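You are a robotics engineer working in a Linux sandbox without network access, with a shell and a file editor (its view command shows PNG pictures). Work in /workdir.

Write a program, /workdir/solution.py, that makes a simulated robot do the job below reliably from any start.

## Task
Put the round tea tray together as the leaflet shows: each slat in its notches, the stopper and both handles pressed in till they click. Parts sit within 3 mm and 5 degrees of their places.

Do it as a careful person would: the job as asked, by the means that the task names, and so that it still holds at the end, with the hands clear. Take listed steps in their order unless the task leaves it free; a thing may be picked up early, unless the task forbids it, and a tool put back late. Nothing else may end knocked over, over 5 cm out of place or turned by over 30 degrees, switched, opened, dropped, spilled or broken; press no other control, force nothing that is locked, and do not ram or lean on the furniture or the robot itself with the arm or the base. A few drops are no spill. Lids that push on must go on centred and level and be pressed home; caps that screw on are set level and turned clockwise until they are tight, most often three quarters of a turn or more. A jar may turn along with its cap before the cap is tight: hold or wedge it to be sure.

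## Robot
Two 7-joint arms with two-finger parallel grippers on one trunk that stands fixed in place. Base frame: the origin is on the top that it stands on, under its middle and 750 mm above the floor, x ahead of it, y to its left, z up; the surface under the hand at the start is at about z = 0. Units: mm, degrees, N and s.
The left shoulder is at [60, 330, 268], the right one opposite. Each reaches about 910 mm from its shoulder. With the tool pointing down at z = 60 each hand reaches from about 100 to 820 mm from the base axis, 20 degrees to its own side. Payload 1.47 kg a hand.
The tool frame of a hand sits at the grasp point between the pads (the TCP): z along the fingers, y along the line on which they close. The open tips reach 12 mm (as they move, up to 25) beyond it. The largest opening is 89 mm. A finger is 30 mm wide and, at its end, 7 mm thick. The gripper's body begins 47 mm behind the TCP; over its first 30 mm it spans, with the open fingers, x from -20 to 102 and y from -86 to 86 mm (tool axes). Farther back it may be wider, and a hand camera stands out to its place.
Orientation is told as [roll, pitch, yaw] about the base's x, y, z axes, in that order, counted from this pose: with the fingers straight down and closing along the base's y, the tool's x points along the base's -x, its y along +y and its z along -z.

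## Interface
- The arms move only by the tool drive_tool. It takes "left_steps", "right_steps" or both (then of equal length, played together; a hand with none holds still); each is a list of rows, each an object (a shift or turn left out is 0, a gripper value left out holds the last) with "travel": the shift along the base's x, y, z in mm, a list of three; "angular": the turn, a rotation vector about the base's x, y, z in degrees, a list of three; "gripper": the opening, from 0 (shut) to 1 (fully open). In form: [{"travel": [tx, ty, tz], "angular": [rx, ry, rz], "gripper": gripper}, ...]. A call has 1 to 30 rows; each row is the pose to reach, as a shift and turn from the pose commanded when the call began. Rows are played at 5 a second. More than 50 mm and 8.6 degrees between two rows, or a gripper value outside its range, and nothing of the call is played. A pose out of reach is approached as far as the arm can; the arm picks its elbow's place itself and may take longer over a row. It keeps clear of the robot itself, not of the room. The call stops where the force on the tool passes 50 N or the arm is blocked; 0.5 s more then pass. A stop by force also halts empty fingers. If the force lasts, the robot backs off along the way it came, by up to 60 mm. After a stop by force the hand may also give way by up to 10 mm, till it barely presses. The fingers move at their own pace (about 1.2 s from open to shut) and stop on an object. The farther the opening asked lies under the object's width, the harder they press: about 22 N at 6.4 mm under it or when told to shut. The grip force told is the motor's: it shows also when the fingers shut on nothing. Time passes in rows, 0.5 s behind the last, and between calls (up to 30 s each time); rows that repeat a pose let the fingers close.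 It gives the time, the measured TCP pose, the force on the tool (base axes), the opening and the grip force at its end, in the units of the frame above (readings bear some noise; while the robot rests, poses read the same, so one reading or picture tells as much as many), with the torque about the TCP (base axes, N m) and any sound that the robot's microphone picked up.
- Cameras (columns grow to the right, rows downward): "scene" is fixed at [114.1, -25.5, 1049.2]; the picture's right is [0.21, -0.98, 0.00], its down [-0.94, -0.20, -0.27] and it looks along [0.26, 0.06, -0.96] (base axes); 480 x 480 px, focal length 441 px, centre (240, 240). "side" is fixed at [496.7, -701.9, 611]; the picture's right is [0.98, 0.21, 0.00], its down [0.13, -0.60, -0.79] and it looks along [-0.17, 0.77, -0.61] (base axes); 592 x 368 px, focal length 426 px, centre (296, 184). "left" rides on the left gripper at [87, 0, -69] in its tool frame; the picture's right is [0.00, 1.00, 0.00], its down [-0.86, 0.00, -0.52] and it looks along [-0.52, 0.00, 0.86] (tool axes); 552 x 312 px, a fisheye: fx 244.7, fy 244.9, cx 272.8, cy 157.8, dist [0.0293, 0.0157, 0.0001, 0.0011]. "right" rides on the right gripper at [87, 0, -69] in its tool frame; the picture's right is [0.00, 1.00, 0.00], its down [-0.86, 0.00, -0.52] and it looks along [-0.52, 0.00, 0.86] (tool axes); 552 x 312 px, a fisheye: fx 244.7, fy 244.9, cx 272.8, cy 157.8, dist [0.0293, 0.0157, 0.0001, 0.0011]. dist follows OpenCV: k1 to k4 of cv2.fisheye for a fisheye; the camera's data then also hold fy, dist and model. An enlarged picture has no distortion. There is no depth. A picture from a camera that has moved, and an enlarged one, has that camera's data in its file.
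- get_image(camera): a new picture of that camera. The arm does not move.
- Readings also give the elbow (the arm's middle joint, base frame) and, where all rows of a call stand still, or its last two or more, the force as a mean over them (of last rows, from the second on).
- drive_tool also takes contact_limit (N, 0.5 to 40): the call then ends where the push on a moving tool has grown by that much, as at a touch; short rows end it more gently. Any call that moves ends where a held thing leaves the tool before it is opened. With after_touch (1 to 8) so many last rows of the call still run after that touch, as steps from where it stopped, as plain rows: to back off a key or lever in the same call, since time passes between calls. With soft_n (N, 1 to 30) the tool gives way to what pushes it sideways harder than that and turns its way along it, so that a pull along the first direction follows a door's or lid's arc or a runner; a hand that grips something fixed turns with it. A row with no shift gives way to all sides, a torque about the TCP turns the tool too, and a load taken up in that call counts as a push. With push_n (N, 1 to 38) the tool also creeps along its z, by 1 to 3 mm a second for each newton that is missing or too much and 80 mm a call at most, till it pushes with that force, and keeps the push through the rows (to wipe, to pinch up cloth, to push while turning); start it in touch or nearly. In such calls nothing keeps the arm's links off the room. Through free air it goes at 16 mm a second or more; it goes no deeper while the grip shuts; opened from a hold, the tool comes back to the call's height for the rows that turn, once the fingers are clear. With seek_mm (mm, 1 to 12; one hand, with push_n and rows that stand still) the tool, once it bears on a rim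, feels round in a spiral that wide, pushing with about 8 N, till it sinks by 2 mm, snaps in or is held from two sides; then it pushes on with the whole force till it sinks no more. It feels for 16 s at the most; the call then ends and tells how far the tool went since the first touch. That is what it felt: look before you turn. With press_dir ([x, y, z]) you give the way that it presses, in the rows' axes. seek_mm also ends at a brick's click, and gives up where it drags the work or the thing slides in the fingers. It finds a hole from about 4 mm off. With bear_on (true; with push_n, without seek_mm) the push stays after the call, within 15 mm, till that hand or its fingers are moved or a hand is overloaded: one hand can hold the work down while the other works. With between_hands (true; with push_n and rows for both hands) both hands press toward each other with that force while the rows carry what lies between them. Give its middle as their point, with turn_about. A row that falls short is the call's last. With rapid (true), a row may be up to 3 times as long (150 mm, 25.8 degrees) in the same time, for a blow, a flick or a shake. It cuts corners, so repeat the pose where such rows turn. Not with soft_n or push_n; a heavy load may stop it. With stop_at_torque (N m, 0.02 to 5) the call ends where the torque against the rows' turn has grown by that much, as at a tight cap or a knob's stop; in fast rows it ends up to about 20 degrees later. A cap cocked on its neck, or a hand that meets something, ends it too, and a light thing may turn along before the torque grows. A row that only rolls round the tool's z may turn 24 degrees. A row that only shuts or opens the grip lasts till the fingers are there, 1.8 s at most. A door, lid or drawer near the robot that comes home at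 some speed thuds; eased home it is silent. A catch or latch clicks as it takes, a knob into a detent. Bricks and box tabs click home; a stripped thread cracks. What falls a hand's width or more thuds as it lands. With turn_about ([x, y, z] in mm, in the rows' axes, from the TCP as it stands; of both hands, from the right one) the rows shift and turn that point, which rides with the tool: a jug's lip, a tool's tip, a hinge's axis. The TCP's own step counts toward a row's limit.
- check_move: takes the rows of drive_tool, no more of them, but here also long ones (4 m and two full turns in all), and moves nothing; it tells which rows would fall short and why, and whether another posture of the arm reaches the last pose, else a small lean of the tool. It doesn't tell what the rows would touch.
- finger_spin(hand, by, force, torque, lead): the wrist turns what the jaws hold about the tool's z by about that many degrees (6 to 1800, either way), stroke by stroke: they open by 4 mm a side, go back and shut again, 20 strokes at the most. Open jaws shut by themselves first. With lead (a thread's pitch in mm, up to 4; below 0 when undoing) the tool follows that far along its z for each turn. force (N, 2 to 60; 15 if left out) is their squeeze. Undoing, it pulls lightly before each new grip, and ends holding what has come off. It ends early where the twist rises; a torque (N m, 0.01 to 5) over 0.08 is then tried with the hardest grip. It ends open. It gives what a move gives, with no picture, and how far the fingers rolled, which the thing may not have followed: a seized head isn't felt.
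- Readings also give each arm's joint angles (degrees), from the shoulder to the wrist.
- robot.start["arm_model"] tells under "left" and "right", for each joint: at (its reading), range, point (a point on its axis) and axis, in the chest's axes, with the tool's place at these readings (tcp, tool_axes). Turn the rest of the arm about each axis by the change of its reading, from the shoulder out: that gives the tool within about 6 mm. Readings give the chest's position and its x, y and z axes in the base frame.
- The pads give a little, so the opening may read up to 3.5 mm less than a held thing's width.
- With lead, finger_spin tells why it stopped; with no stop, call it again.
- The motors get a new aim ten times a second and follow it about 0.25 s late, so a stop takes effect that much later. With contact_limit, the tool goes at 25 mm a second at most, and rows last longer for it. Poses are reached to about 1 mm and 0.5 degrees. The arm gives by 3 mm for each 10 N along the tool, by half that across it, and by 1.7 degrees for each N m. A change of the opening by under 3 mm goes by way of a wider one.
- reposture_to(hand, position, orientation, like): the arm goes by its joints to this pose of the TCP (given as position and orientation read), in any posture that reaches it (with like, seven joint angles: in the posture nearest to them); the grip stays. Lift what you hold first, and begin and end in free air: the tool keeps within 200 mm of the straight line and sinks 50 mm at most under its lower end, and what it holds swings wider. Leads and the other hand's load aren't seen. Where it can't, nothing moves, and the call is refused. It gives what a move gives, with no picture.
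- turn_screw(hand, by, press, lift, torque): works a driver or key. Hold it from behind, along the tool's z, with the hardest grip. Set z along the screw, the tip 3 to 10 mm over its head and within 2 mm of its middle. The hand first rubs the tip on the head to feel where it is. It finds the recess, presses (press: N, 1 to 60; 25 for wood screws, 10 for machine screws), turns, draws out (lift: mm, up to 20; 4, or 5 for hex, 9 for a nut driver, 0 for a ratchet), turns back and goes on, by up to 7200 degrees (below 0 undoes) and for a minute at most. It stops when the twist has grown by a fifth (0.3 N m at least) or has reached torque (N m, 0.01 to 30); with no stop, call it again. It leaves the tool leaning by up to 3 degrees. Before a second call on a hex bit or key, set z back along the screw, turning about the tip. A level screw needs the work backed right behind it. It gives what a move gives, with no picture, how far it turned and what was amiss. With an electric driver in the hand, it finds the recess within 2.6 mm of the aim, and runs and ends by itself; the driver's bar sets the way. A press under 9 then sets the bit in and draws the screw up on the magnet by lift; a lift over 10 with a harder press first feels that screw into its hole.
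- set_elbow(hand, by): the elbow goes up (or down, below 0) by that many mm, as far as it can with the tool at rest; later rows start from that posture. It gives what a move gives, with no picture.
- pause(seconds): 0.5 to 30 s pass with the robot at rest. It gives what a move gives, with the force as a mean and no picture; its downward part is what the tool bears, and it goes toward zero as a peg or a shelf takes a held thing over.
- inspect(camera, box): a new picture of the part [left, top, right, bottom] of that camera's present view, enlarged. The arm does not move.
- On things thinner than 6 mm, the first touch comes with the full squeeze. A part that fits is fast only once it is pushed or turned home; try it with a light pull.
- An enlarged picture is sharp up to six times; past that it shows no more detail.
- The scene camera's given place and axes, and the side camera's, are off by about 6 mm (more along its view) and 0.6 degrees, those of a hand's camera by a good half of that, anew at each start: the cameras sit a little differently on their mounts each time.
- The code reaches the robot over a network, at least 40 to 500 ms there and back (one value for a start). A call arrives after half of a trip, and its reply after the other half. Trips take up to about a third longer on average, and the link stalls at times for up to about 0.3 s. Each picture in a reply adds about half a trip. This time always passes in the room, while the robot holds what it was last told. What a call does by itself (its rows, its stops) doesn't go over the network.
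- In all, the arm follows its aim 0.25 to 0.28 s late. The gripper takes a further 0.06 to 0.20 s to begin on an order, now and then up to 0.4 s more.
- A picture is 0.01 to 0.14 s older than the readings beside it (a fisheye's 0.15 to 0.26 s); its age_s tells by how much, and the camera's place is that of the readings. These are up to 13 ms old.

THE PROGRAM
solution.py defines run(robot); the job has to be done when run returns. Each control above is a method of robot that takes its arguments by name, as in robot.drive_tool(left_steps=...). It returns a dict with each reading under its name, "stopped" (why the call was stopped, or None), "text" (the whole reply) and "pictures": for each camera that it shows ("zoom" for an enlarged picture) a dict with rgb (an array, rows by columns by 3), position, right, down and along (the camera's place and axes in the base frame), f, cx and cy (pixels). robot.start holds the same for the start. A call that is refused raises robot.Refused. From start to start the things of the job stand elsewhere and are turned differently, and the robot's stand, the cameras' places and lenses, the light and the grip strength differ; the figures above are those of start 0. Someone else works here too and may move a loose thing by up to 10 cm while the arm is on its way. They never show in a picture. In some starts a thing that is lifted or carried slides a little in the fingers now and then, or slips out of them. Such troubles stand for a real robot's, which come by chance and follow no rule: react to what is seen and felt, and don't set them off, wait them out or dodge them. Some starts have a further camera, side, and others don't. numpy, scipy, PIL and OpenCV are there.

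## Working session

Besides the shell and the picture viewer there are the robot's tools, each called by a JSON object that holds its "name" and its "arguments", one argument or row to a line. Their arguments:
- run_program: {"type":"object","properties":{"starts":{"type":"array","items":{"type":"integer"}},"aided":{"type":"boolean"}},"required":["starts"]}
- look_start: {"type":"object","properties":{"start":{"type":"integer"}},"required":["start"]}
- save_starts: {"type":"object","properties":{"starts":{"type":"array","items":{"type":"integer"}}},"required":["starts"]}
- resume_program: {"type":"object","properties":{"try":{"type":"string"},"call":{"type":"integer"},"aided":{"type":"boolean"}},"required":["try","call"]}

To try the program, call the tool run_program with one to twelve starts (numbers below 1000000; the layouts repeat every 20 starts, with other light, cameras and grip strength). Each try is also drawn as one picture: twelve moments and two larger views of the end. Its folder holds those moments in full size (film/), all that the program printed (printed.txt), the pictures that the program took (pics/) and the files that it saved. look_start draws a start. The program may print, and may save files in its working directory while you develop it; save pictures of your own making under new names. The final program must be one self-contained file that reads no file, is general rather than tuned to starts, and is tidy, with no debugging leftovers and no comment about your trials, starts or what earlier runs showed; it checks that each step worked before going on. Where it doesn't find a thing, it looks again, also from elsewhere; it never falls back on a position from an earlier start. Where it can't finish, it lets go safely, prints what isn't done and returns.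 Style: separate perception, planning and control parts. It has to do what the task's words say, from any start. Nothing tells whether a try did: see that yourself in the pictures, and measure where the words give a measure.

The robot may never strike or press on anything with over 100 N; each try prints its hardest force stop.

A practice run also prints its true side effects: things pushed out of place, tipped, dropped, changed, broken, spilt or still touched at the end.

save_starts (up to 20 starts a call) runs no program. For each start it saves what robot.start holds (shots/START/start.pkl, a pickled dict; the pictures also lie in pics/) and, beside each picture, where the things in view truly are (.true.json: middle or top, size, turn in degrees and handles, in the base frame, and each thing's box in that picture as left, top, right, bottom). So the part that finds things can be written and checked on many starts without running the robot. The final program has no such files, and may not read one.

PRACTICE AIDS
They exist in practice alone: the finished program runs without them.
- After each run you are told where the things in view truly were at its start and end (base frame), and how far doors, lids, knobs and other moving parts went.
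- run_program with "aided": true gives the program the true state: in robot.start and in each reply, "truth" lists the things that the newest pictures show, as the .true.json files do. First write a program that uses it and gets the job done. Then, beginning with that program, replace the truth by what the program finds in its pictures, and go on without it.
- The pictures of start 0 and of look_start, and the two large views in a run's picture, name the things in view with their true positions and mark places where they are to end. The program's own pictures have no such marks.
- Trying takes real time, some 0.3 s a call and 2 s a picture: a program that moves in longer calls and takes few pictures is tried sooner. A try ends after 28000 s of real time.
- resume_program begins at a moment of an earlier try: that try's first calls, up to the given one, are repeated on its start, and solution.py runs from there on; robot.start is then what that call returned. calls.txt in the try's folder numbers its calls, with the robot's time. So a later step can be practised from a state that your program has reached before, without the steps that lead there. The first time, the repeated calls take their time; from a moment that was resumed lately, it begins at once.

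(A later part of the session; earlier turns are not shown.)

View /workdir/pics/sc0.png

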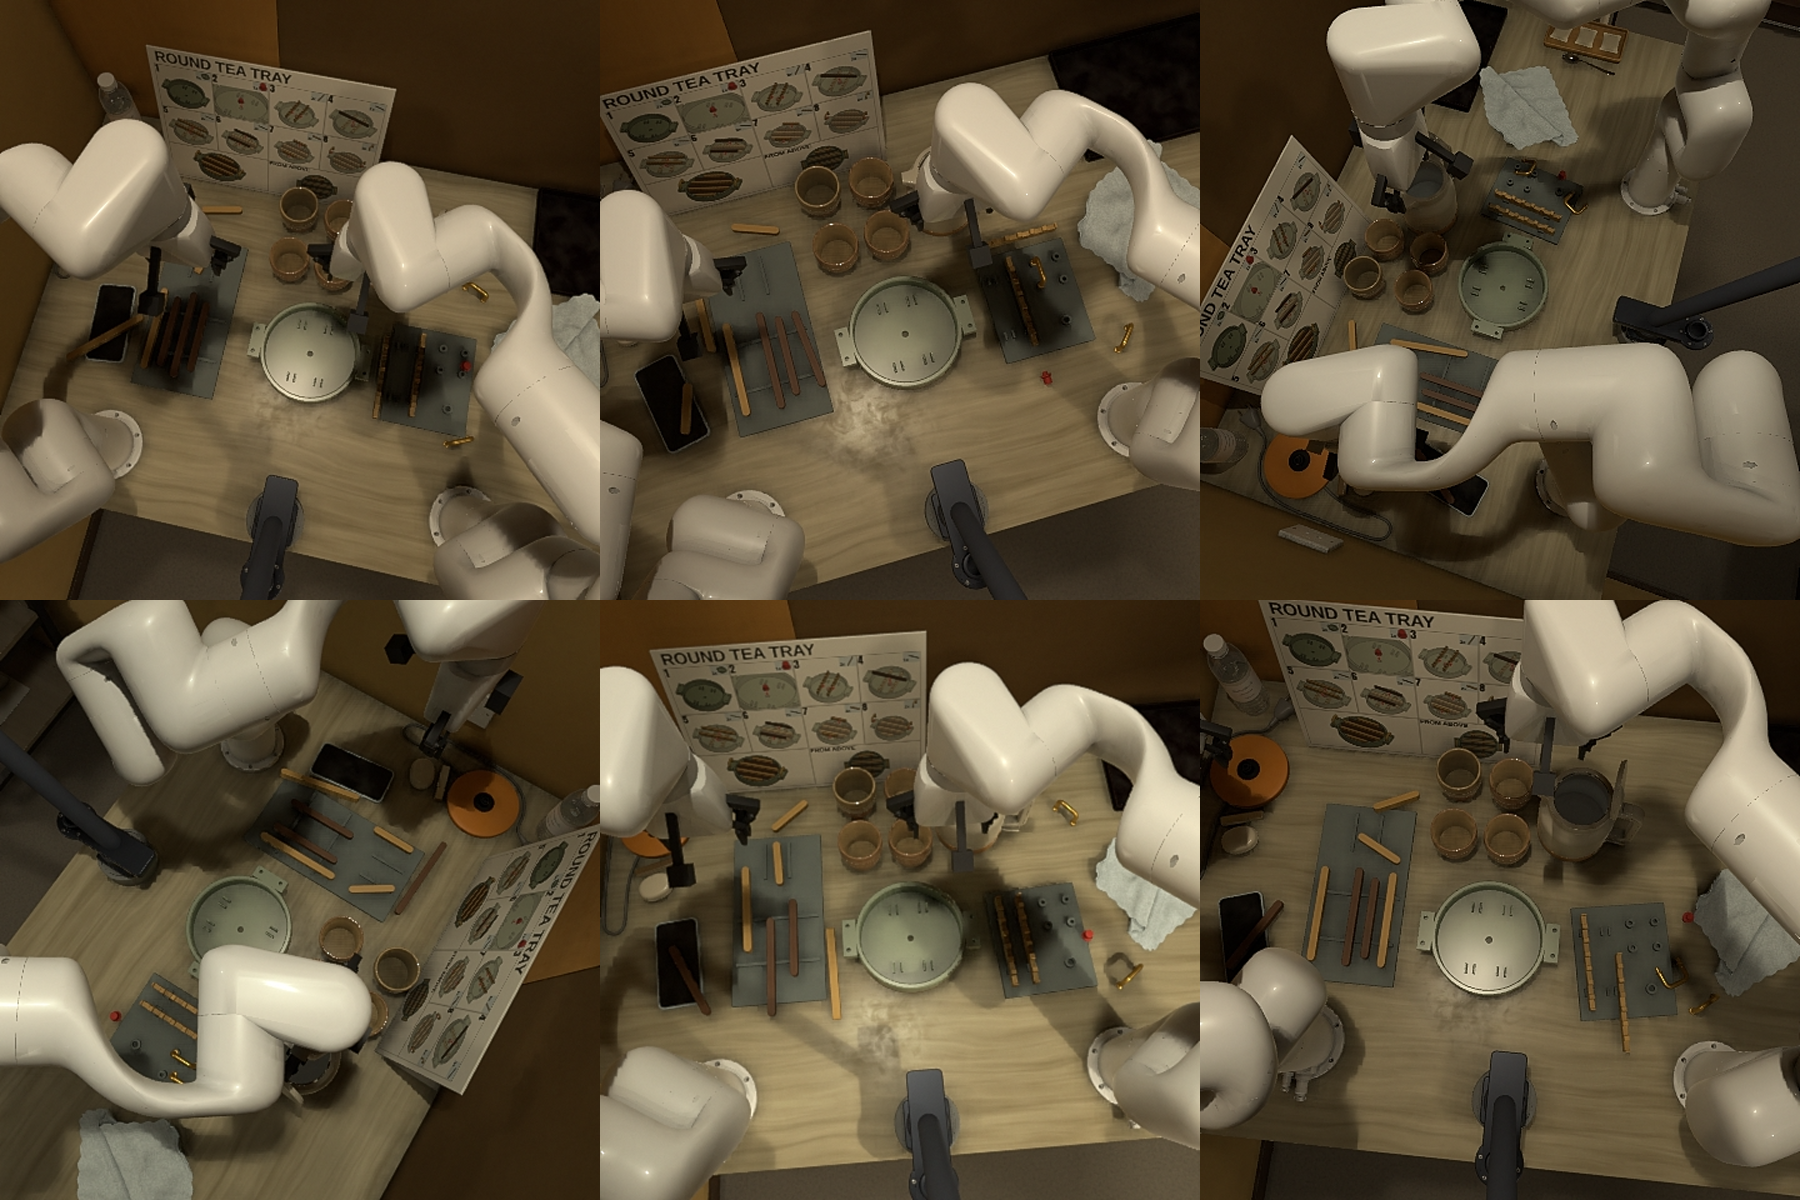

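View /workdir/pics/sc1.png

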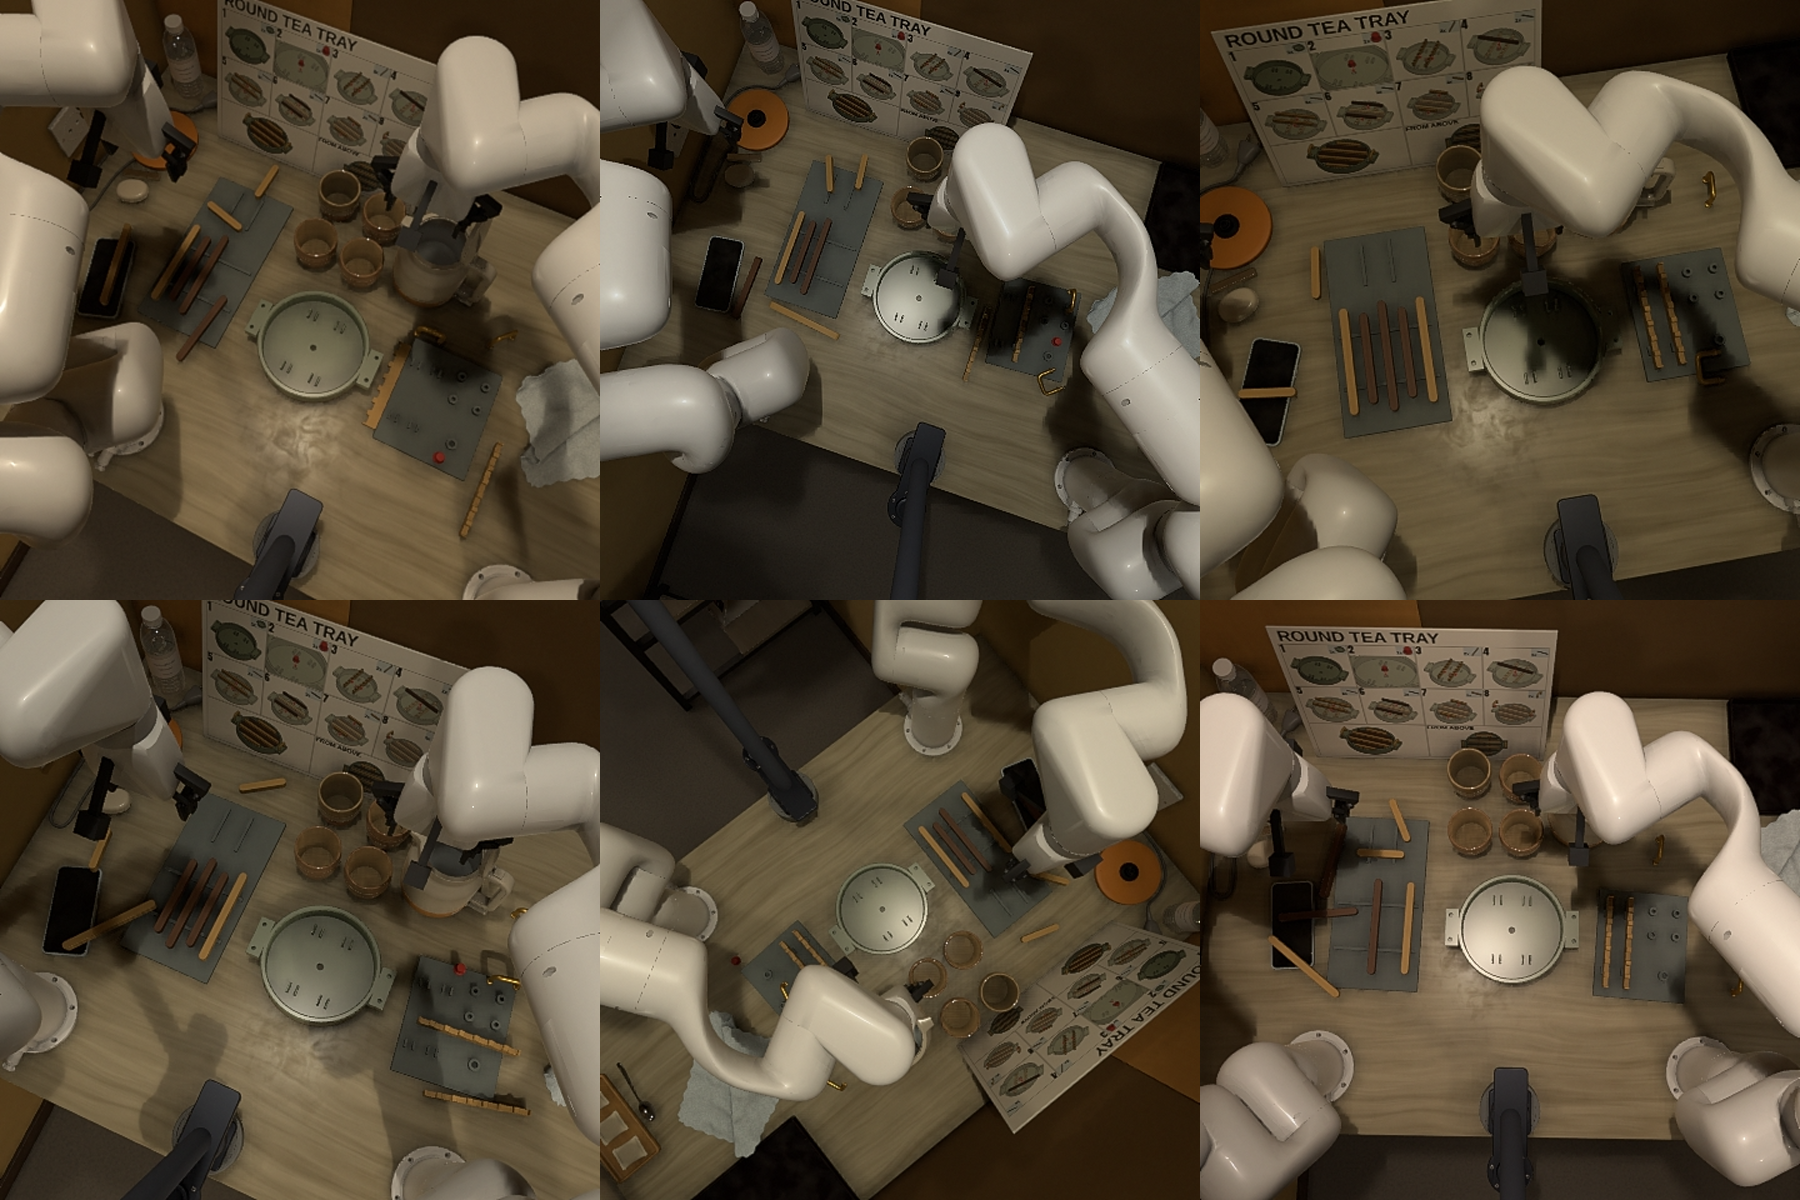

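View /workdir/pics/sc2.png

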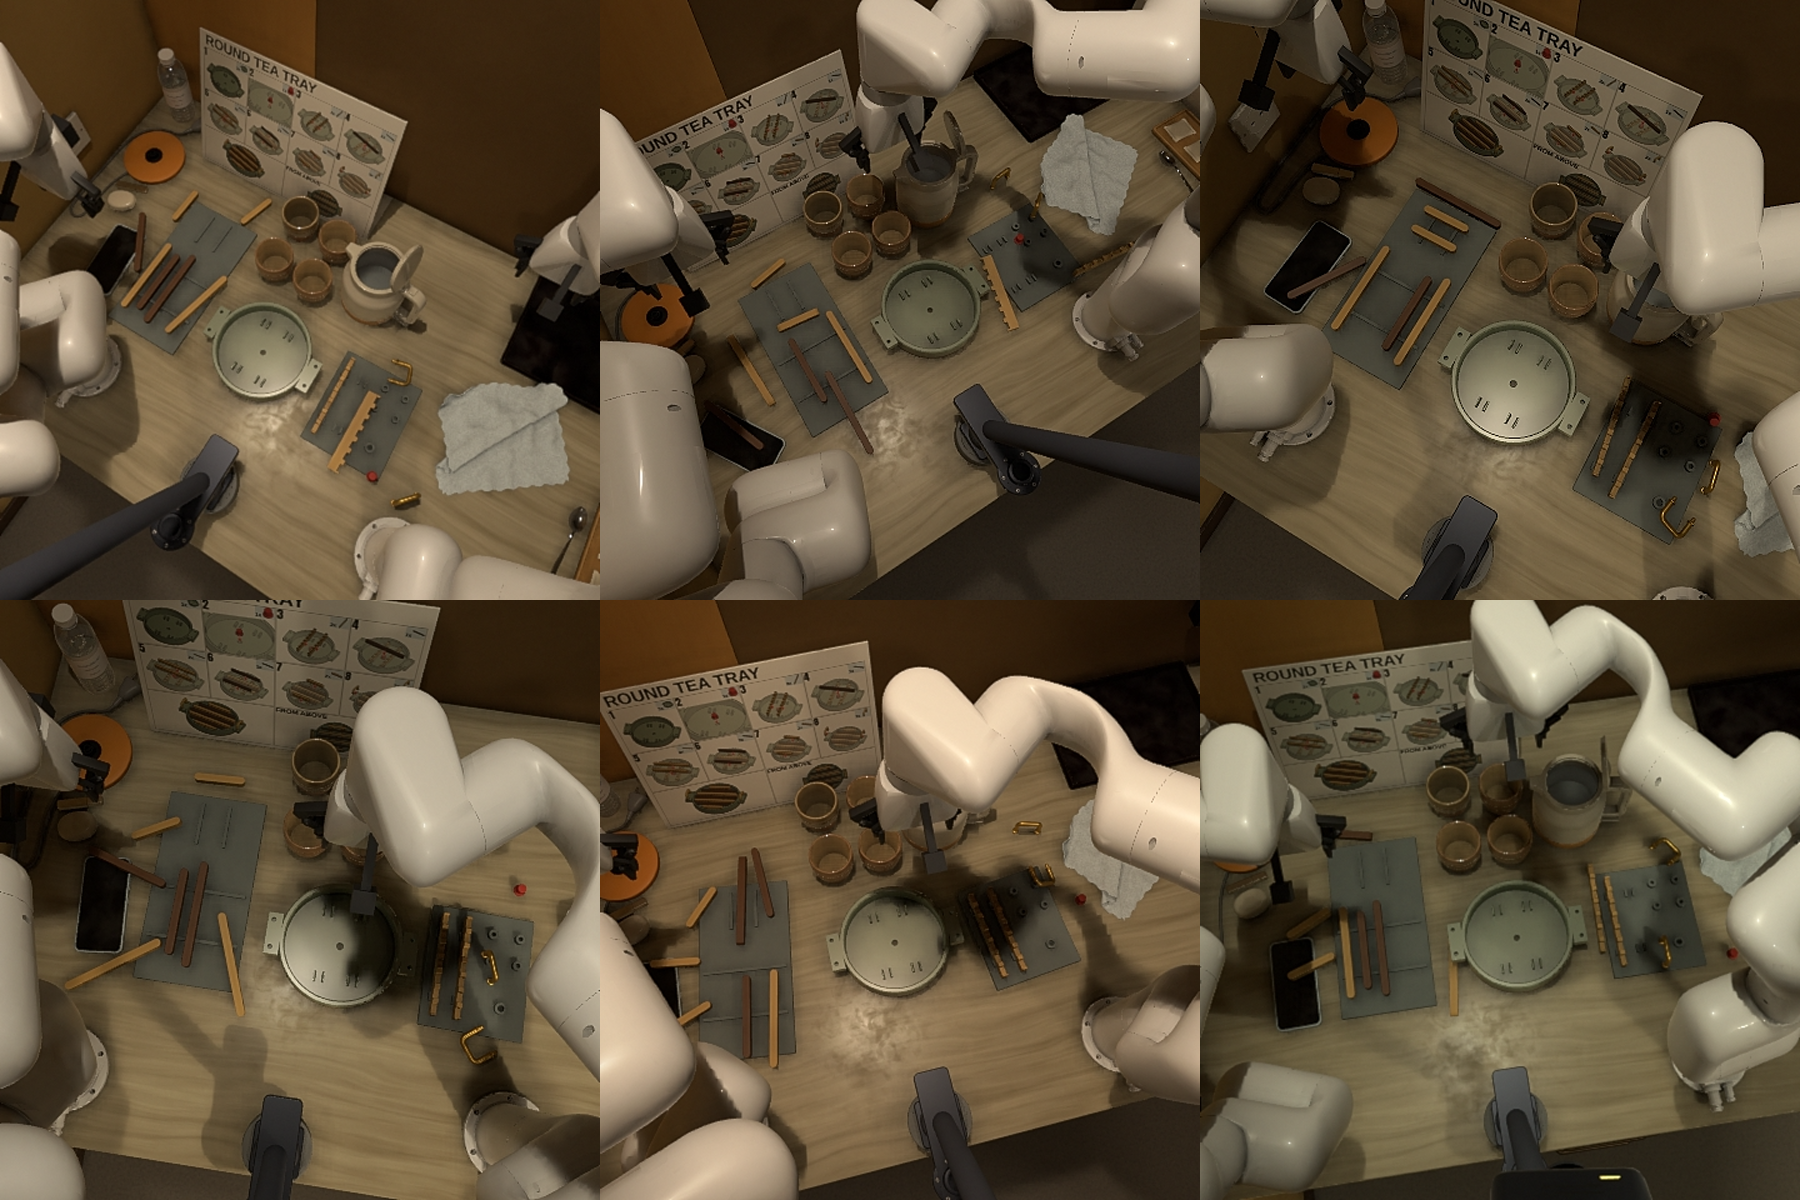

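```bash
cd /workdir; python3 - <<'E'
import pickle
for s in range(20):
    d=pickle.load(open(f'/workdir/shots/{s}/start.pkl','rb'))
    p=d['pictures']
    print(s,d['left_position'],d['left_orientation'],d['right_position'],d['right_orientation'],d['chest position'],list(p), [round(float(x)) for x in p['scene']['position']],p['scene']['f'],p['left']['f'],p['left']['rgb'].shape, d['arm_model']['left']['point'][0], d['arm_model']['right']['point'][0])
E
cat > solution.py <<'E'
import numpy as np, cv2
def run(robot):
    robot.inspect(camera='scene', box=[110,30,220,110])
    robot.inspect(camera='scene', box=[210,45,320,125])
    robot.inspect(camera='scene', box=[120,85,230,165])
    robot.inspect(camera='scene', box=[200,95,310,175])
    r=robot.inspect(camera='scene', box=[190,235,300,330])
    print({k:(v if k!='rgb' else v.shape) for k,v in r['pictures']['zoom'].items()})
    r=robot.inspect(camera='left', box=[160,200,280,312])
    print({k:(v if k!='rgb' else v.shape) for k,v in r['pictures']['zoom'].items()})
    r=robot.inspect(camera='left', box=[260,200,380,312])
    r=robot.inspect(camera='left', box=[100,0,230,110])
    print(r['text'])
    r=robot.inspect(camera='left', box=[0,0,552,312])
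    print({k:(v if k!='rgb' else v.shape) for k,v in r['pictures']['zoom'].items()})
    r=robot.drive_tool(left_steps=[{'travel':[0,0,-20]}])
    print(r['text'], r.keys(), r['pictures'].keys())
    print(robot.start['truth'])
E
```

```text
0 [341.9, 191.1, 336.3] [0.0, 0.0, 0.0] [387.1, -59.6, 271.4] [0.0, 0.0, 0.0] [0.1, 0.1, 267.9] ['scene', 'right', 'left', 'side'] [114, -26, 1049] 440.9 244.7 (312, 552, 3) [60.0, 330.0, 0.0] [60.0, -330.0, 0.0]
1 [369.1, 279.3, 328.0] [0.0, 0.0, 0.0] [382.4, -83.6, 346.2] [0.0, 0.0, 0.0] [-0.0, -0.2, 268.1] ['scene', 'right', 'left', 'side'] [31, 94, 1376] 654.1 244.7 (312, 552, 3) [60.0, 330.0, 0.0] [60.0, -330.0, 0.0]
2 [407.8, 344.7, 260.1] [0.0, 0.0, 0.0] [462.6, -7.9, 353.4] [0.0, 0.0, 0.0] [0.0, 0.1, 268.1] ['scene', 'right', 'left', 'side'] [201, 341, 1051] 407.6 244.7 (312, 552, 3) [60.0, 330.0, 0.0] [60.0, -330.0, 0.0]
3 [398.1, 356.0, 340.4] [0.0, 0.0, -0.1] [457.9, -68.1, 271.3] [0.0, 0.0, 0.0] [0.2, 0.0, 267.9] ['scene', 'right', 'left', 'side'] [453, -102, 1014] 448.5 244.7 (312, 552, 3) [60.0, 330.0, 0.0] [60.0, -330.0, 0.0]
4 [379.3, 265.2, 305.8] [0.0, 0.0, 0.0] [387.0, -60.1, 270.5] [0.0, 0.0, 0.0] [0.1, 0.1, 267.9] ['scene', 'right', 'left', 'side'] [16, 36, 1030] 485.2 244.7 (312, 552, 3) [60.0, 330.0, 0.0] [60.0, -330.0, 0.0]
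5 [428.4, 476.6, 263.9] [0.0, 0.0, 0.0] [462.9, -3.2, 319.7] [0.0, 0.0, 0.0] [-0.2, 0.2, 267.8] ['scene', 'right', 'left', 'side'] [81, 26, 1065] 510.2 244.7 (312, 552, 3) [60.0, 330.0, 0.0] [60.0, -330.0, 0.0]
6 [346.7, 366.3, 353.4] [0.0, 0.0, 0.0] [462.5, 10.9, 291.3] [0.0, 0.0, 0.0] [0.1, -0.1, 268.0] ['scene', 'right', 'left', 'side'] [22, -28, 1020] 485.6 244.7 (312, 552, 3) [60.0, 330.0, 0.0] [60.0, -330.0, 0.0]
7 [423.6, 506.4, 292.7] [0.0, 0.0, 0.0] [385.9, 67.4, 320.1] [0.0, 0.0, 0.0] [-0.3, 0.0, 267.8] ['scene', 'right', 'left', 'side'] [168, 86, 1095] 418.2 244.7 (312, 552, 3) [60.0, 330.0, 0.0] [60.0, -330.0, 0.0]
8 [412.7, 441.5, 289.5] [0.0, 0.0, 0.0] [390.5, 30.5, 287.6] [0.0, 0.0, 0.0] [-0.0, -0.0, 268.2] ['scene', 'right', 'left', 'side'] [104, 99, 1068] 574.1 244.7 (312, 552, 3) [60.0, 330.0, 0.0] [60.0, -330.0, 0.0]
9 [339.1, 196.1, 345.2] [0.0, 0.0, 0.0] [443.9, -130.3, 290.3] [0.0, 0.0, 0.0] [0.0, -0.0, 268.0] ['scene', 'right', 'left', 'side'] [60, -112, 1034] 521.0 244.7 (312, 552, 3) [60.0, 330.0, 0.0] [60.0, -330.0, 0.0]
10 [399.4, 233.6, 325.3] [0.0, 0.0, 0.0] [452.3, -97.6, 253.5] [0.0, 0.0, 0.0] [-0.2, 0.0, 268.0] ['scene', 'right', 'left', 'side'] [378, -10, 1058] 398.6 244.7 (312, 552, 3) [60.0, 330.0, 0.0] [60.0, -330.0, 0.0]
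11 [428.1, 288.0, 295.2] [0.0, 0.0, 0.0] [456.3, -78.6, 254.7] [0.0, 0.0, 0.0] [-0.0, 0.1, 267.9] ['scene', 'right', 'left', 'side'] [168, 17, 1148] 522.7 244.7 (312, 552, 3) [60.0, 330.0, 0.0] [60.0, -330.0, 0.0]
12 [256.8, 385.2, 301.5] [0.0, 0.0, 0.0] [549.8, -330.2, 216.2] [0.0, -0.1, 0.0] [0.1, -0.1, 267.9] ['scene', 'right', 'left', 'side'] [46, -174, 1039] 432.8 244.7 (312, 552, 3) [60.0, 330.0, 0.0] [60.0, -330.0, 0.0]
13 [368.9, 279.3, 356.3] [0.0, 0.0, 0.0] [455.3, -83.5, 257.1] [0.0, 0.0, 0.0] [-0.0, 0.0, 267.9] ['scene', 'right', 'left', 'side'] [-43, 206, 1034] 451.5 244.7 (312, 552, 3) [60.0, 330.0, 0.0] [60.0, -330.0, 0.0]
14 [414.2, 416.6, 331.2] [0.0, 0.0, 0.0] [388.2, -51.7, 297.8] [0.0, 0.0, 0.0] [0.0, -0.1, 267.9] ['scene', 'right', 'left', 'side'] [71, -35, 1042] 537.3 244.7 (312, 552, 3) [60.0, 330.0, 0.0] [60.0, -330.0, 0.0]
15 [414.1, 336.9, 253.8] [0.0, 0.0, 0.0] [388.3, -52.3, 282.5] [0.0, 0.0, 0.0] [0.0, -0.1, 268.1] ['scene', 'right', 'left', 'side'] [141, -10, 1026] 520.5 244.7 (312, 552, 3) [60.0, 330.0, 0.0] [60.0, -330.0, 0.0]
16 [405.5, 378.3, 308.2] [0.0, 0.0, 0.0] [388.3, -50.1, 285.6] [0.0, 0.0, 0.0] [-0.0, 0.1, 267.9] ['scene', 'right', 'left', 'side'] [34, 60, 1052] 485.0 244.7 (312, 552, 3) [60.0, 330.0, 0.0] [60.0, -330.0, 0.0]
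17 [386.4, 254.3, 312.4] [0.0, 0.0, 0.0] [493.5, -57.4, 346.8] [0.0, 0.0, 0.0] [-0.1, 0.0, 267.9] ['scene', 'right', 'left', 'side'] [-87, 34, 1369] 659.4 244.7 (312, 552, 3) [60.0, 330.0, 0.0] [60.0, -330.0, 0.0]
18 [386.2, 255.0, 314.5] [0.0, 0.0, 0.0] [439.0, -146.8, 286.3] [0.0, 0.0, 0.0] [-0.0, 0.1, 268.0] ['scene', 'right', 'left', 'side'] [-3, 40, 994] 547.8 244.7 (312, 552, 3) [60.0, 330.0, 0.0] [60.0, -330.0, 0.0]
19 [373.6, 273.1, 341.9] [0.0, 0.0, 0.0] [575.0, -66.9, 264.0] [0.0, 0.0, 0.0] [-0.2, 0.0, 268.2] ['scene', 'right', 'left', 'side'] [9, 71, 1031] 456.0 244.7 (312, 552, 3) [60.0, 330.0, 0.0] [60.0, -330.0, 0.0]
```

{"name": "run_program", "arguments": {
  "starts": [0],
  "aided": true
}}

```text
start 0: the program ran to its end; ended at 7 s after 10 calls; force stops 0; side effects: none; picture: runs/002_start0/film.png
truly, at the start (base frame, mm): longest dark slat middle [288.0, 245.0, 20.0], turned 0.0 degrees; long pale slat middle [251.0, 391.0, 17.0], turned 133.0 degrees; long pale slat middle [288.0, 303.0, 20.0], turned 0.0 degrees; short dark slat middle [289.0, 216.0, 20.0], turned 0.0 degrees; short dark slat middle [288.0, 274.0, 20.0], turned 0.0 degrees; short pale slat middle [454.0, 242.0, 15.0], turned -15.0 degrees; short pale slat middle [560.0, 239.0, 7.0], turned -78.0 degrees; notched bearer middle [287.0, -140.0, 12.0], turned -179.0 degrees; notched bearer middle [302.0, -206.0, 20.0], turned 0.0 degrees; brass handle middle [487.0, -295.0, 22.0], turned -26.0 degrees; brass handle middle [198.0, -299.0, 22.0], turned -156.0 degrees; red drain stopper middle [338.0, -294.0, 19.0], turned -90.0 degrees; kettle lid middle [506.0, -172.0, 207.0], turned to 80.0 degrees (shut 0.0, open 80.0); kettle lid button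 middle [502.0, -195.0, 148.0], slid to -0.0 (shut 0.0, open 3.0); stoneware cup middle [468.0, -13.0, 35.0], turned 111.0 degrees; electric kettle middle [511.0, -140.0, 74.0], turned -99.0 degrees
truly, at the end (base frame, mm): longest dark slat middle [288.0, 245.0, 20.0], turned 0.0 degrees; long pale slat middle [251.0, 391.0, 17.0], turned 133.0 degrees; long pale slat middle [288.0, 303.0, 20.0], turned 0.0 degrees; short dark slat middle [289.0, 216.0, 20.0], turned 0.0 degrees; short dark slat middle [288.0, 274.0, 20.0], turned 0.0 degrees; short pale slat middle [454.0, 242.0, 15.0], turned -15.0 degrees; short pale slat middle [560.0, 239.0, 7.0], turned -78.0 degrees; notched bearer middle [287.0, -140.0, 12.0], turned -179.0 degrees; notched bearer middle [302.0, -206.0, 20.0], turned 0.0 degrees; brass handle middle [487.0, -295.0, 22.0], turned -26.0 degrees; brass handle middle [198.0, -299.0, 22.0], turned -156.0 degrees; red drain stopper middle [338.0, -294.0, 19.0], turned -90.0 degrees; kettle lid middle [506.0, -172.0, 207.0], turned to 80.0 degrees (shut 0.0, open 80.0); kettle lid button middle [502.0, -195.0, 148.0], slid to -0.0 (shut 0.0, open 3.0); stoneware cup middle [468.0, -13.0, 35.0], turned 111.0 degrees; electric kettle middle [511.0, -140.0, 74.0], turned -99.0 degrees
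truly, parts that move: kettle lid turns from 0 (shut) to 80 (open) degrees: 80 at the start, 80 to 80 on the way, 80 at the end; kettle lid button slides from 0 (shut) to 3 (open) mm: -0 at the start, -0 to -0 on the way, -0 at the end
 the tool's z of", 'chest position', 'chest axes', 'truth', 'pictures']) dict_keys([])
[{'name': 'longest dark slat', 'centre': [288.0, 245.0, 20.0], 'size': [168.0, 13.0, 14.0], 'yaw': 0.0, 'tilt': 0, 'foot_top_z': [13.0, 27.0]}, {'name': 'long pale slat', 'centre': [251.0, 391.0, 17.0], 'size': [161.0, 13.0, 14.0], 'yaw': 133.0, 'tilt': 0, 'foot_top_z': [10.0, 24.0]}, {'name': 'long pale slat', 'centre': [288.0, 303.0, 20.0], 'size': [161.0, 13.0, 14.0], 'yaw': 0.0, 'tilt': 0, 'foot_top_z': [13.0, 27.0]}, {'name': 'short dark slat', 'centre': [289.0, 216.0, 20.0], 'size': [138.0, 13.0, 14.0], 'yaw': 0.0, 'tilt': 0, 'foot_top_z': [13.0, 27.0]}, {'name': 'short dark slat', 'centre': [288.0, 274.0, 20.0], 'size': [138.0, 13.0, 14.0], 'yaw': 0.0, 'tilt': 0, 'foot_top_z': [13.0, 27.0]}, {'name': 'short pale slat', 'centre': [454.0, 242.0, 15.0], 'size': [84.0, 13.0, 14.0], 'yaw': -15.0, 'tilt': 90, 'foot_top_z': [8.0, 21.0]}, {'name': 'short pale slat', 'centre': [560.0, 239.0, 7.0], 'size': [84.0, 13.0, 14.0], 'yaw': -78.0, 'tilt': 0, 'foot_top_z': [0.0, 14.0]}, {'name': 'notched bearer', 'centre': [287.0, -140.0, 12.0], 'size': [158.0, 8.0, 24.0], 'yaw': -179.0, 'tilt': 0, 'foot_top_z': [0.0, 24.0]}, {'name': 'notched bearer', 'centre': [302.0, -206.0, 20.0], 'size': [158.0, 8.0, 24.0], 'yaw': 0.0, 'tilt': 0, 'foot_top_z': [8.0, 32.0]}, {'name': 'brass handle', 'centre': [487.0, -295.0, 22.0], 'size': [11.0, 53.0, 43.0], 'yaw': -26.0, 'tilt': 0, 'foot_top_z': [0.0, 43.0]}, {'name': 'brass handle', 'centre': [198.0, -299.0, 22.0], 'size': [11.0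, 53.0, 43.0], 'yaw': -156.0, 'tilt': 0, 'foot_top_z': [0.0, 43.0]}, {'name': 'red drain stopper', 'centre': [338.0, -294.0, 19.0], 'size': [19.0, 19.0, 22.0], 'yaw': -90.0, 'tilt': 0, 'foot_top_z': [8.0, 30.0]}, {'name': 'kettle lid', 'centre': [506.0, -172.0, 207.0], 'handles': [[499.0, -175.0, 213.0]], 'moves': 'turns', 'axis': [0.99, -0.16, 0.0], 'pivot': [504.0, -184.0, 148.0], 'now': 80.0, 'shut_open': [0.0, 80.0]}, {'name': 'kettle lid button', 'centre': [502.0, -195.0, 148.0], 'handles': [[502.0, -195.0, 150.0]], 'moves': 'slides', 'axis': [0.0, 0.0, -1.0], 'now': -0.0, 'shut_open': [0.0, 3.0]}, {'name': 'stoneware cup', 'centre': [468.0, -13.0, 35.0], 'size': [75.0, 77.0, 71.0], 'yaw': 111.0, 'tilt': 0, 'foot_top_z': [0.0, 71.0]}, {'name': 'electric kettle', 'centre': [511.0, -140.0, 74.0], 'size': [172.0, 124.0, 147.0], 'yaw': -99.0, 'tilt': 0, 'foot_top_z': [0.0, 147.0], 'handles': [[499.0, -217.0, 88.0]]}]
```

```bash
cd /workdir; ls runs/002_start0 runs/002_start0/*; cat runs/002_start0/calls.txt; head -c 5000 runs/002_start0/printed.txt
```

```text
runs/002_start0/calls.txt
runs/002_start0/film.png
runs/002_start0/printed.txt
runs/002_start0/solution.py

runs/002_start0:
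calls.txt
film
film.png
pics
printed.txt
solution.py

runs/002_start0/film:
00_0s.png
01_0s.png
02_0s.png
03_6s.png
04_6s.png
05_6s.png
06_6s.png
07_6s.png
08_6s.png
09_7s.png
10_7s.png
11_7s.png

runs/002_start0/pics:
000_left.json
000_left.png
000_right.json
000_right.png
000_scene.json
000_scene.png
000_side.json
000_side.png
001_zoom.json
001_zoom.png
002_zoom.json
002_zoom.png
003_zoom.json
003_zoom.png
004_zoom.json
004_zoom.png
005_zoom.json
005_zoom.png
006_zoom.json
006_zoom.png
007_zoom.json
007_zoom.png
008_zoom.json
008_zoom.png
010_zoom.json
010_zoom.png
1 0.3 s inspect
2 0.9 s inspect
3 1.7 s inspect
4 2.3 s inspect
5 3.1 s inspect
6 3.7 s inspect
7 4.4 s inspect
8 5.1 s inspect
9 5.8 s inspect
10 7.2 s drive_tool
{'position': array([ 114.1,  -25.5, 1049.2]), 'right': array([ 0.2111, -0.9775,  0.    ]), 'down': array([-0.9419, -0.2034, -0.2673]), 'along': array([ 0.2612,  0.0564, -0.9636]), 'f': 1923.7, 'cx': 218.2, 'cy': 54.5, 'age_s': 0.11, 'rgb': (480, 480, 3)}
{'position': array([254.9, 191.4, 405.5]), 'right': array([1.e-04, 1.e+00, 9.e-04]), 'down': array([ 8.556e-01, -5.000e-04,  5.177e-01]), 'along': array([ 5.177e-01,  8.000e-04, -8.556e-01]), 'f': 921.9, 'cx': 520.9, 'cy': -160.0, 'age_s': 0.195, 'rgb': (552, 552, 3)}
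2.84 times; it has an f, cx and cy of its own
{'position': array([254.9, 191.4, 405.5]), 'right': array([1.e-04, 1.e+00, 9.e-04]), 'down': array([ 8.556e-01, -5.000e-04,  5.178e-01]), 'along': array([ 5.178e-01,  8.000e-04, -8.556e-01]), 'f': 128.7, 'cx': 275.8, 'cy': 275.8, 'age_s': 0.185, 'rgb': (552, 552, 3)}
clock: 7.2
left_position: [342.0, 191.9, 316.3]
left_orientation: [0.0, 0.0, 0.0]
left_wrist_force: [0.3, -0.2, 0.9]
left_wrist_torque: [-0.01, -0.01, 0.0]
left_opening: 89.1
left_gripper_force: 0.0
left_joint angles: [39.0, -33.0, -9.7, 131.9, -5.3, 80.7, -148.3]
left_elbow: [-23.7, 408.6, 541.7]
right_position: [387.1, -59.6, 271.3]
right_orientation: [0.0, 0.0, 0.0]
right_wrist_force: [0.7, 0.0, -0.7]
right_wrist_torque: [0.02, -0.04, 0.0]
right_opening: 88.9
right_gripper_force: 0.1
right_joint angles: [37.0, -10.1, 2.4, 120.6, 0.4, 69.5, -140.7]
right_elbow: [57.4, -329.2, 566.9]
left joints allow a turn about the tool's z of: [100.0, -360.0]
chest position: [0.1, 0.1, 267.9]
chest axes: [[1.0, 0.0, 0.0], [0.0, 1.0, 0.0], [0.0, 0.0, 1.0]] dict_keys(['stopped', 'text', 'clock', 'left_position', 'left_orientation', 'left_wrist_force', 'left_wrist_torque', 'left_opening', 'left_gripper_force', 'left_joint angles', 'left_elbow', 'right_position', 'right_orientation', 'right_wrist_force', 'right_wrist_torque', 'right_opening', 'right_gripper_force', 'right_joint angles', 'right_elbow', "left joints allow a turn about the tool's z of", 'chest position', 'chest axes', 'truth', 'pictures']) dict_keys([])
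[{'name': 'longest dark slat', 'centre': [288.0, 245.0, 20.0], 'size': [168.0, 13.0, 14.0], 'yaw': 0.0, 'tilt': 0, 'foot_top_z': [13.0, 27.0]}, {'name': 'long pale slat', 'centre': [251.0, 391.0, 17.0], 'size': [161.0, 13.0, 14.0], 'yaw': 133.0, 'tilt': 0, 'foot_top_z': [10.0, 24.0]}, {'name': 'long pale slat', 'centre': [288.0, 303.0, 20.0], 'size': [161.0, 13.0, 14.0], 'yaw': 0.0, 'tilt': 0, 'foot_top_z': [13.0, 27.0]}, {'name': 'short dark slat', 'centre': [289.0, 216.0, 20.0], 'size': [138.0, 13.0, 14.0], 'yaw': 0.0, 'tilt': 0, 'foot_top_z': [13.0, 27.0]}, {'name': 'short dark slat', 'centre': [288.0, 274.0, 20.0], 'size': [138.0, 13.0, 14.0], 'yaw': 0.0, 'tilt': 0, 'foot_top_z': [13.0, 27.0]}, {'name': 'short pale slat', 'centre': [454.0, 242.0, 15.0], 'size': [84.0, 13.0, 14.0], 'yaw': -15.0, 'tilt': 90, 'foot_top_z': [8.0, 21.0]}, {'name': 'short pale slat', 'centre': [560.0, 239.0, 7.0], 'size': [84.0, 13.0, 14.0], 'yaw': -78.0, 'tilt': 0, 'foot_top_z': [0.0, 14.0]}, {'name': 'notched bearer', 'centre': [287.0, -140.0, 12.0], 'size': [158.0, 8.0, 24.0], 'yaw': -179.0, 'tilt': 0, 'foot_top_z': [0.0, 24.0]}, {'name': 'notched bearer', 'centre': [302.0, -206.0, 20.0], 'size': [158.0, 8.0, 24.0], 'yaw': 0.0, 'tilt': 0, 'foot_top_z': [8.0, 32.0]}, {'name': 'brass handle', 'centre': [487.0, -295.0, 22.0], 'size': [11.0, 53.0, 43.0], 'yaw': -26.0, 'tilt': 0, 'foot_top_z': [0.0, 43.0]}, {'name': 'brass handle', 'centre': [198.0, -299.0, 22.0], 'size': [11.0, 53.0, 43.0], 'yaw': -156.0, 'tilt': 0, 'foot_top_z': [0.0, 43.0]}, {'name': 'red drain stopper', 'centre': [338.0, -294.0, 19.0], 'size': [19.0, 19.0, 22.0], 'yaw': -90.0, 'tilt': 0, 'foot_top_z': [8.0, 30.0]}, {'name': 'kettle lid', 'centre': [506.0, -172.0, 207.0], 'handles': [[499.0, -175.0, 213.0]], 'moves': 'turns',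 'axis': [0.99, -0.16, 0.0], 'pivot': [504.0, -184.0, 148.0], 'now': 80.0, 'shut_open': [0.0, 80.0]}, {'name': 'kettle lid button', 'centre': [502.0, -195.0, 148.0], 'handles': [[502.0, -195.0, 150.0]], 'moves': 'slides', 'axis': [0.0, 0.0, -1.0], 'now': -0.0, 'shut_open': [0.0, 3.0]}, {'name': 'stoneware cup', 'centre': [468.0, -13.0, 35.0], 'size': [75.0, 77.0, 71.0], 'yaw': 111.0, 'tilt': 0, 'foot_top_z': [0.0, 71.0]}, {'name': 'electric kettle', 'centre': [511.0, -140.0, 74.0], 'size': [172.0, 124.0, 147.0], 'yaw': -99.0, 'tilt': 0, 'foot_top_z': [0.0, 147.0], 'handles': [[499.0, -217.0, 88.0]]}]
```

View /workdir/runs/002_start0/film.png

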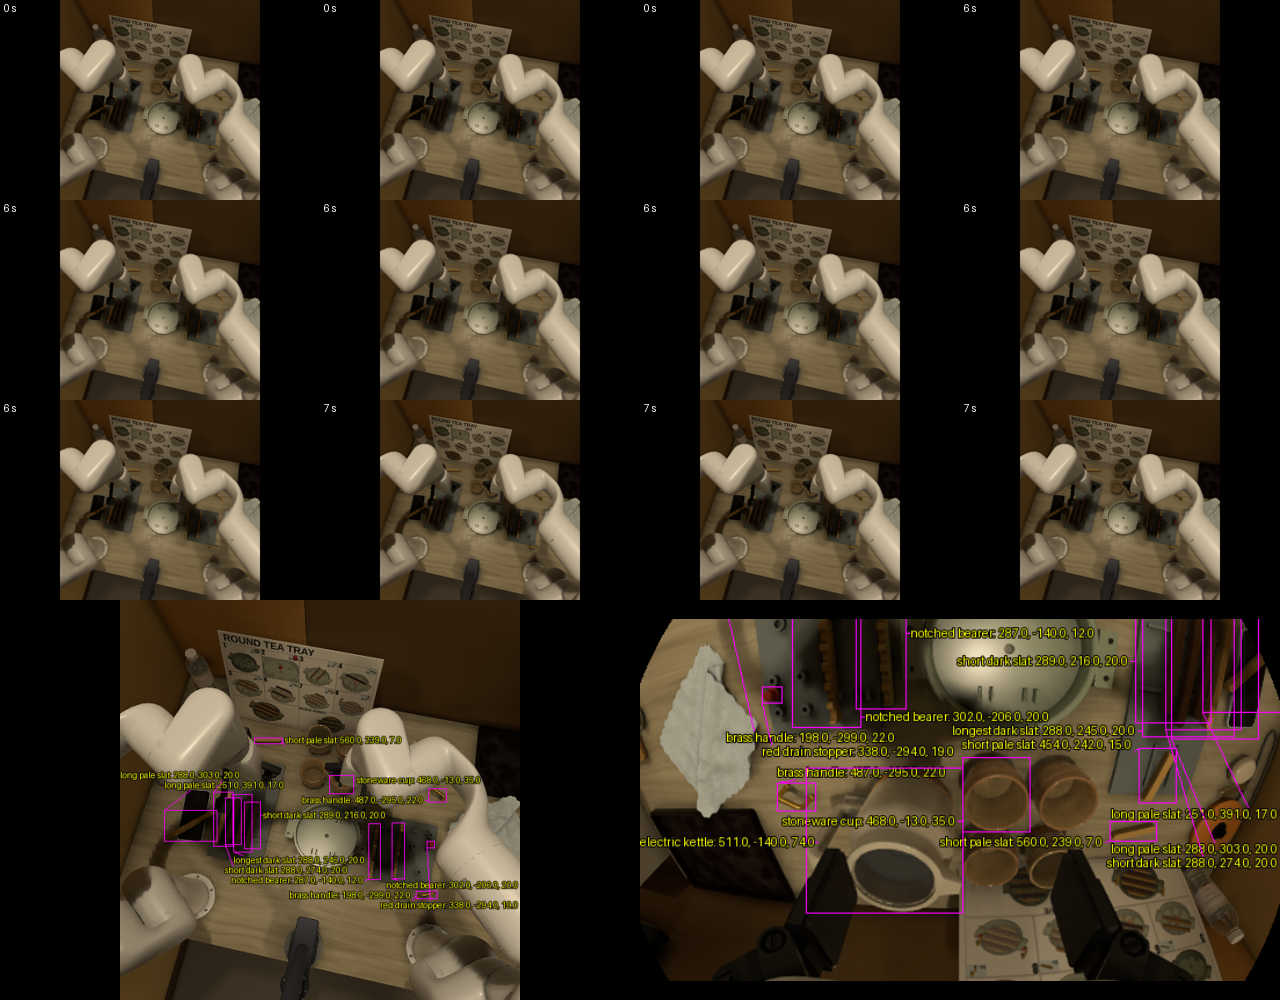

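```bash
cd /workdir; cat > mont.py <<'E'
import sys,cv2,numpy as np
def mont(files,out,cols=3,size=600,gamma=1.0):
    ims=[]
    for f in files:
        i=cv2.imread(f) if isinstance(f,str) else f
        s=size/max(i.shape[:2]); i=cv2.resize(i,None,fx=s,fy=s,interpolation=cv2.INTER_CUBIC)
        if gamma!=1: i=(255*(i/255.)**gamma).astype(np.uint8)
        if isinstance(f,str): cv2.putText(i,f.split('/')[-1][:-4],(3,14),0,0.5,(0,255,255),1)
        ims.append(i)
    H=max(i.shape[0] for i in ims); W=max(i.shape[1] for i in ims)
    ims=[cv2.copyMakeBorder(i,0,H-i.shape[0],0,W-i.shape[1],cv2.BORDER_CONSTANT) for i in ims]
    cols=min(cols,len(ims))
    while len(ims)%cols: ims.append(np.zeros_like(ims[0]))
    cv2.imwrite(out,np.vstack([np.hstack(ims[k:k+cols]) for k in range(0,len(ims),cols)]))
if __name__=='__main__':
    mont(sys.argv[5:],sys.argv[1],int(sys.argv[2]),int(sys.argv[3]),float(sys.argv[4]))
E
python3 mont.py pics/m.png 3 600 0.7 runs/002_start0/pics/00[1-8]_zoom.png
```

```text
(no output)
```

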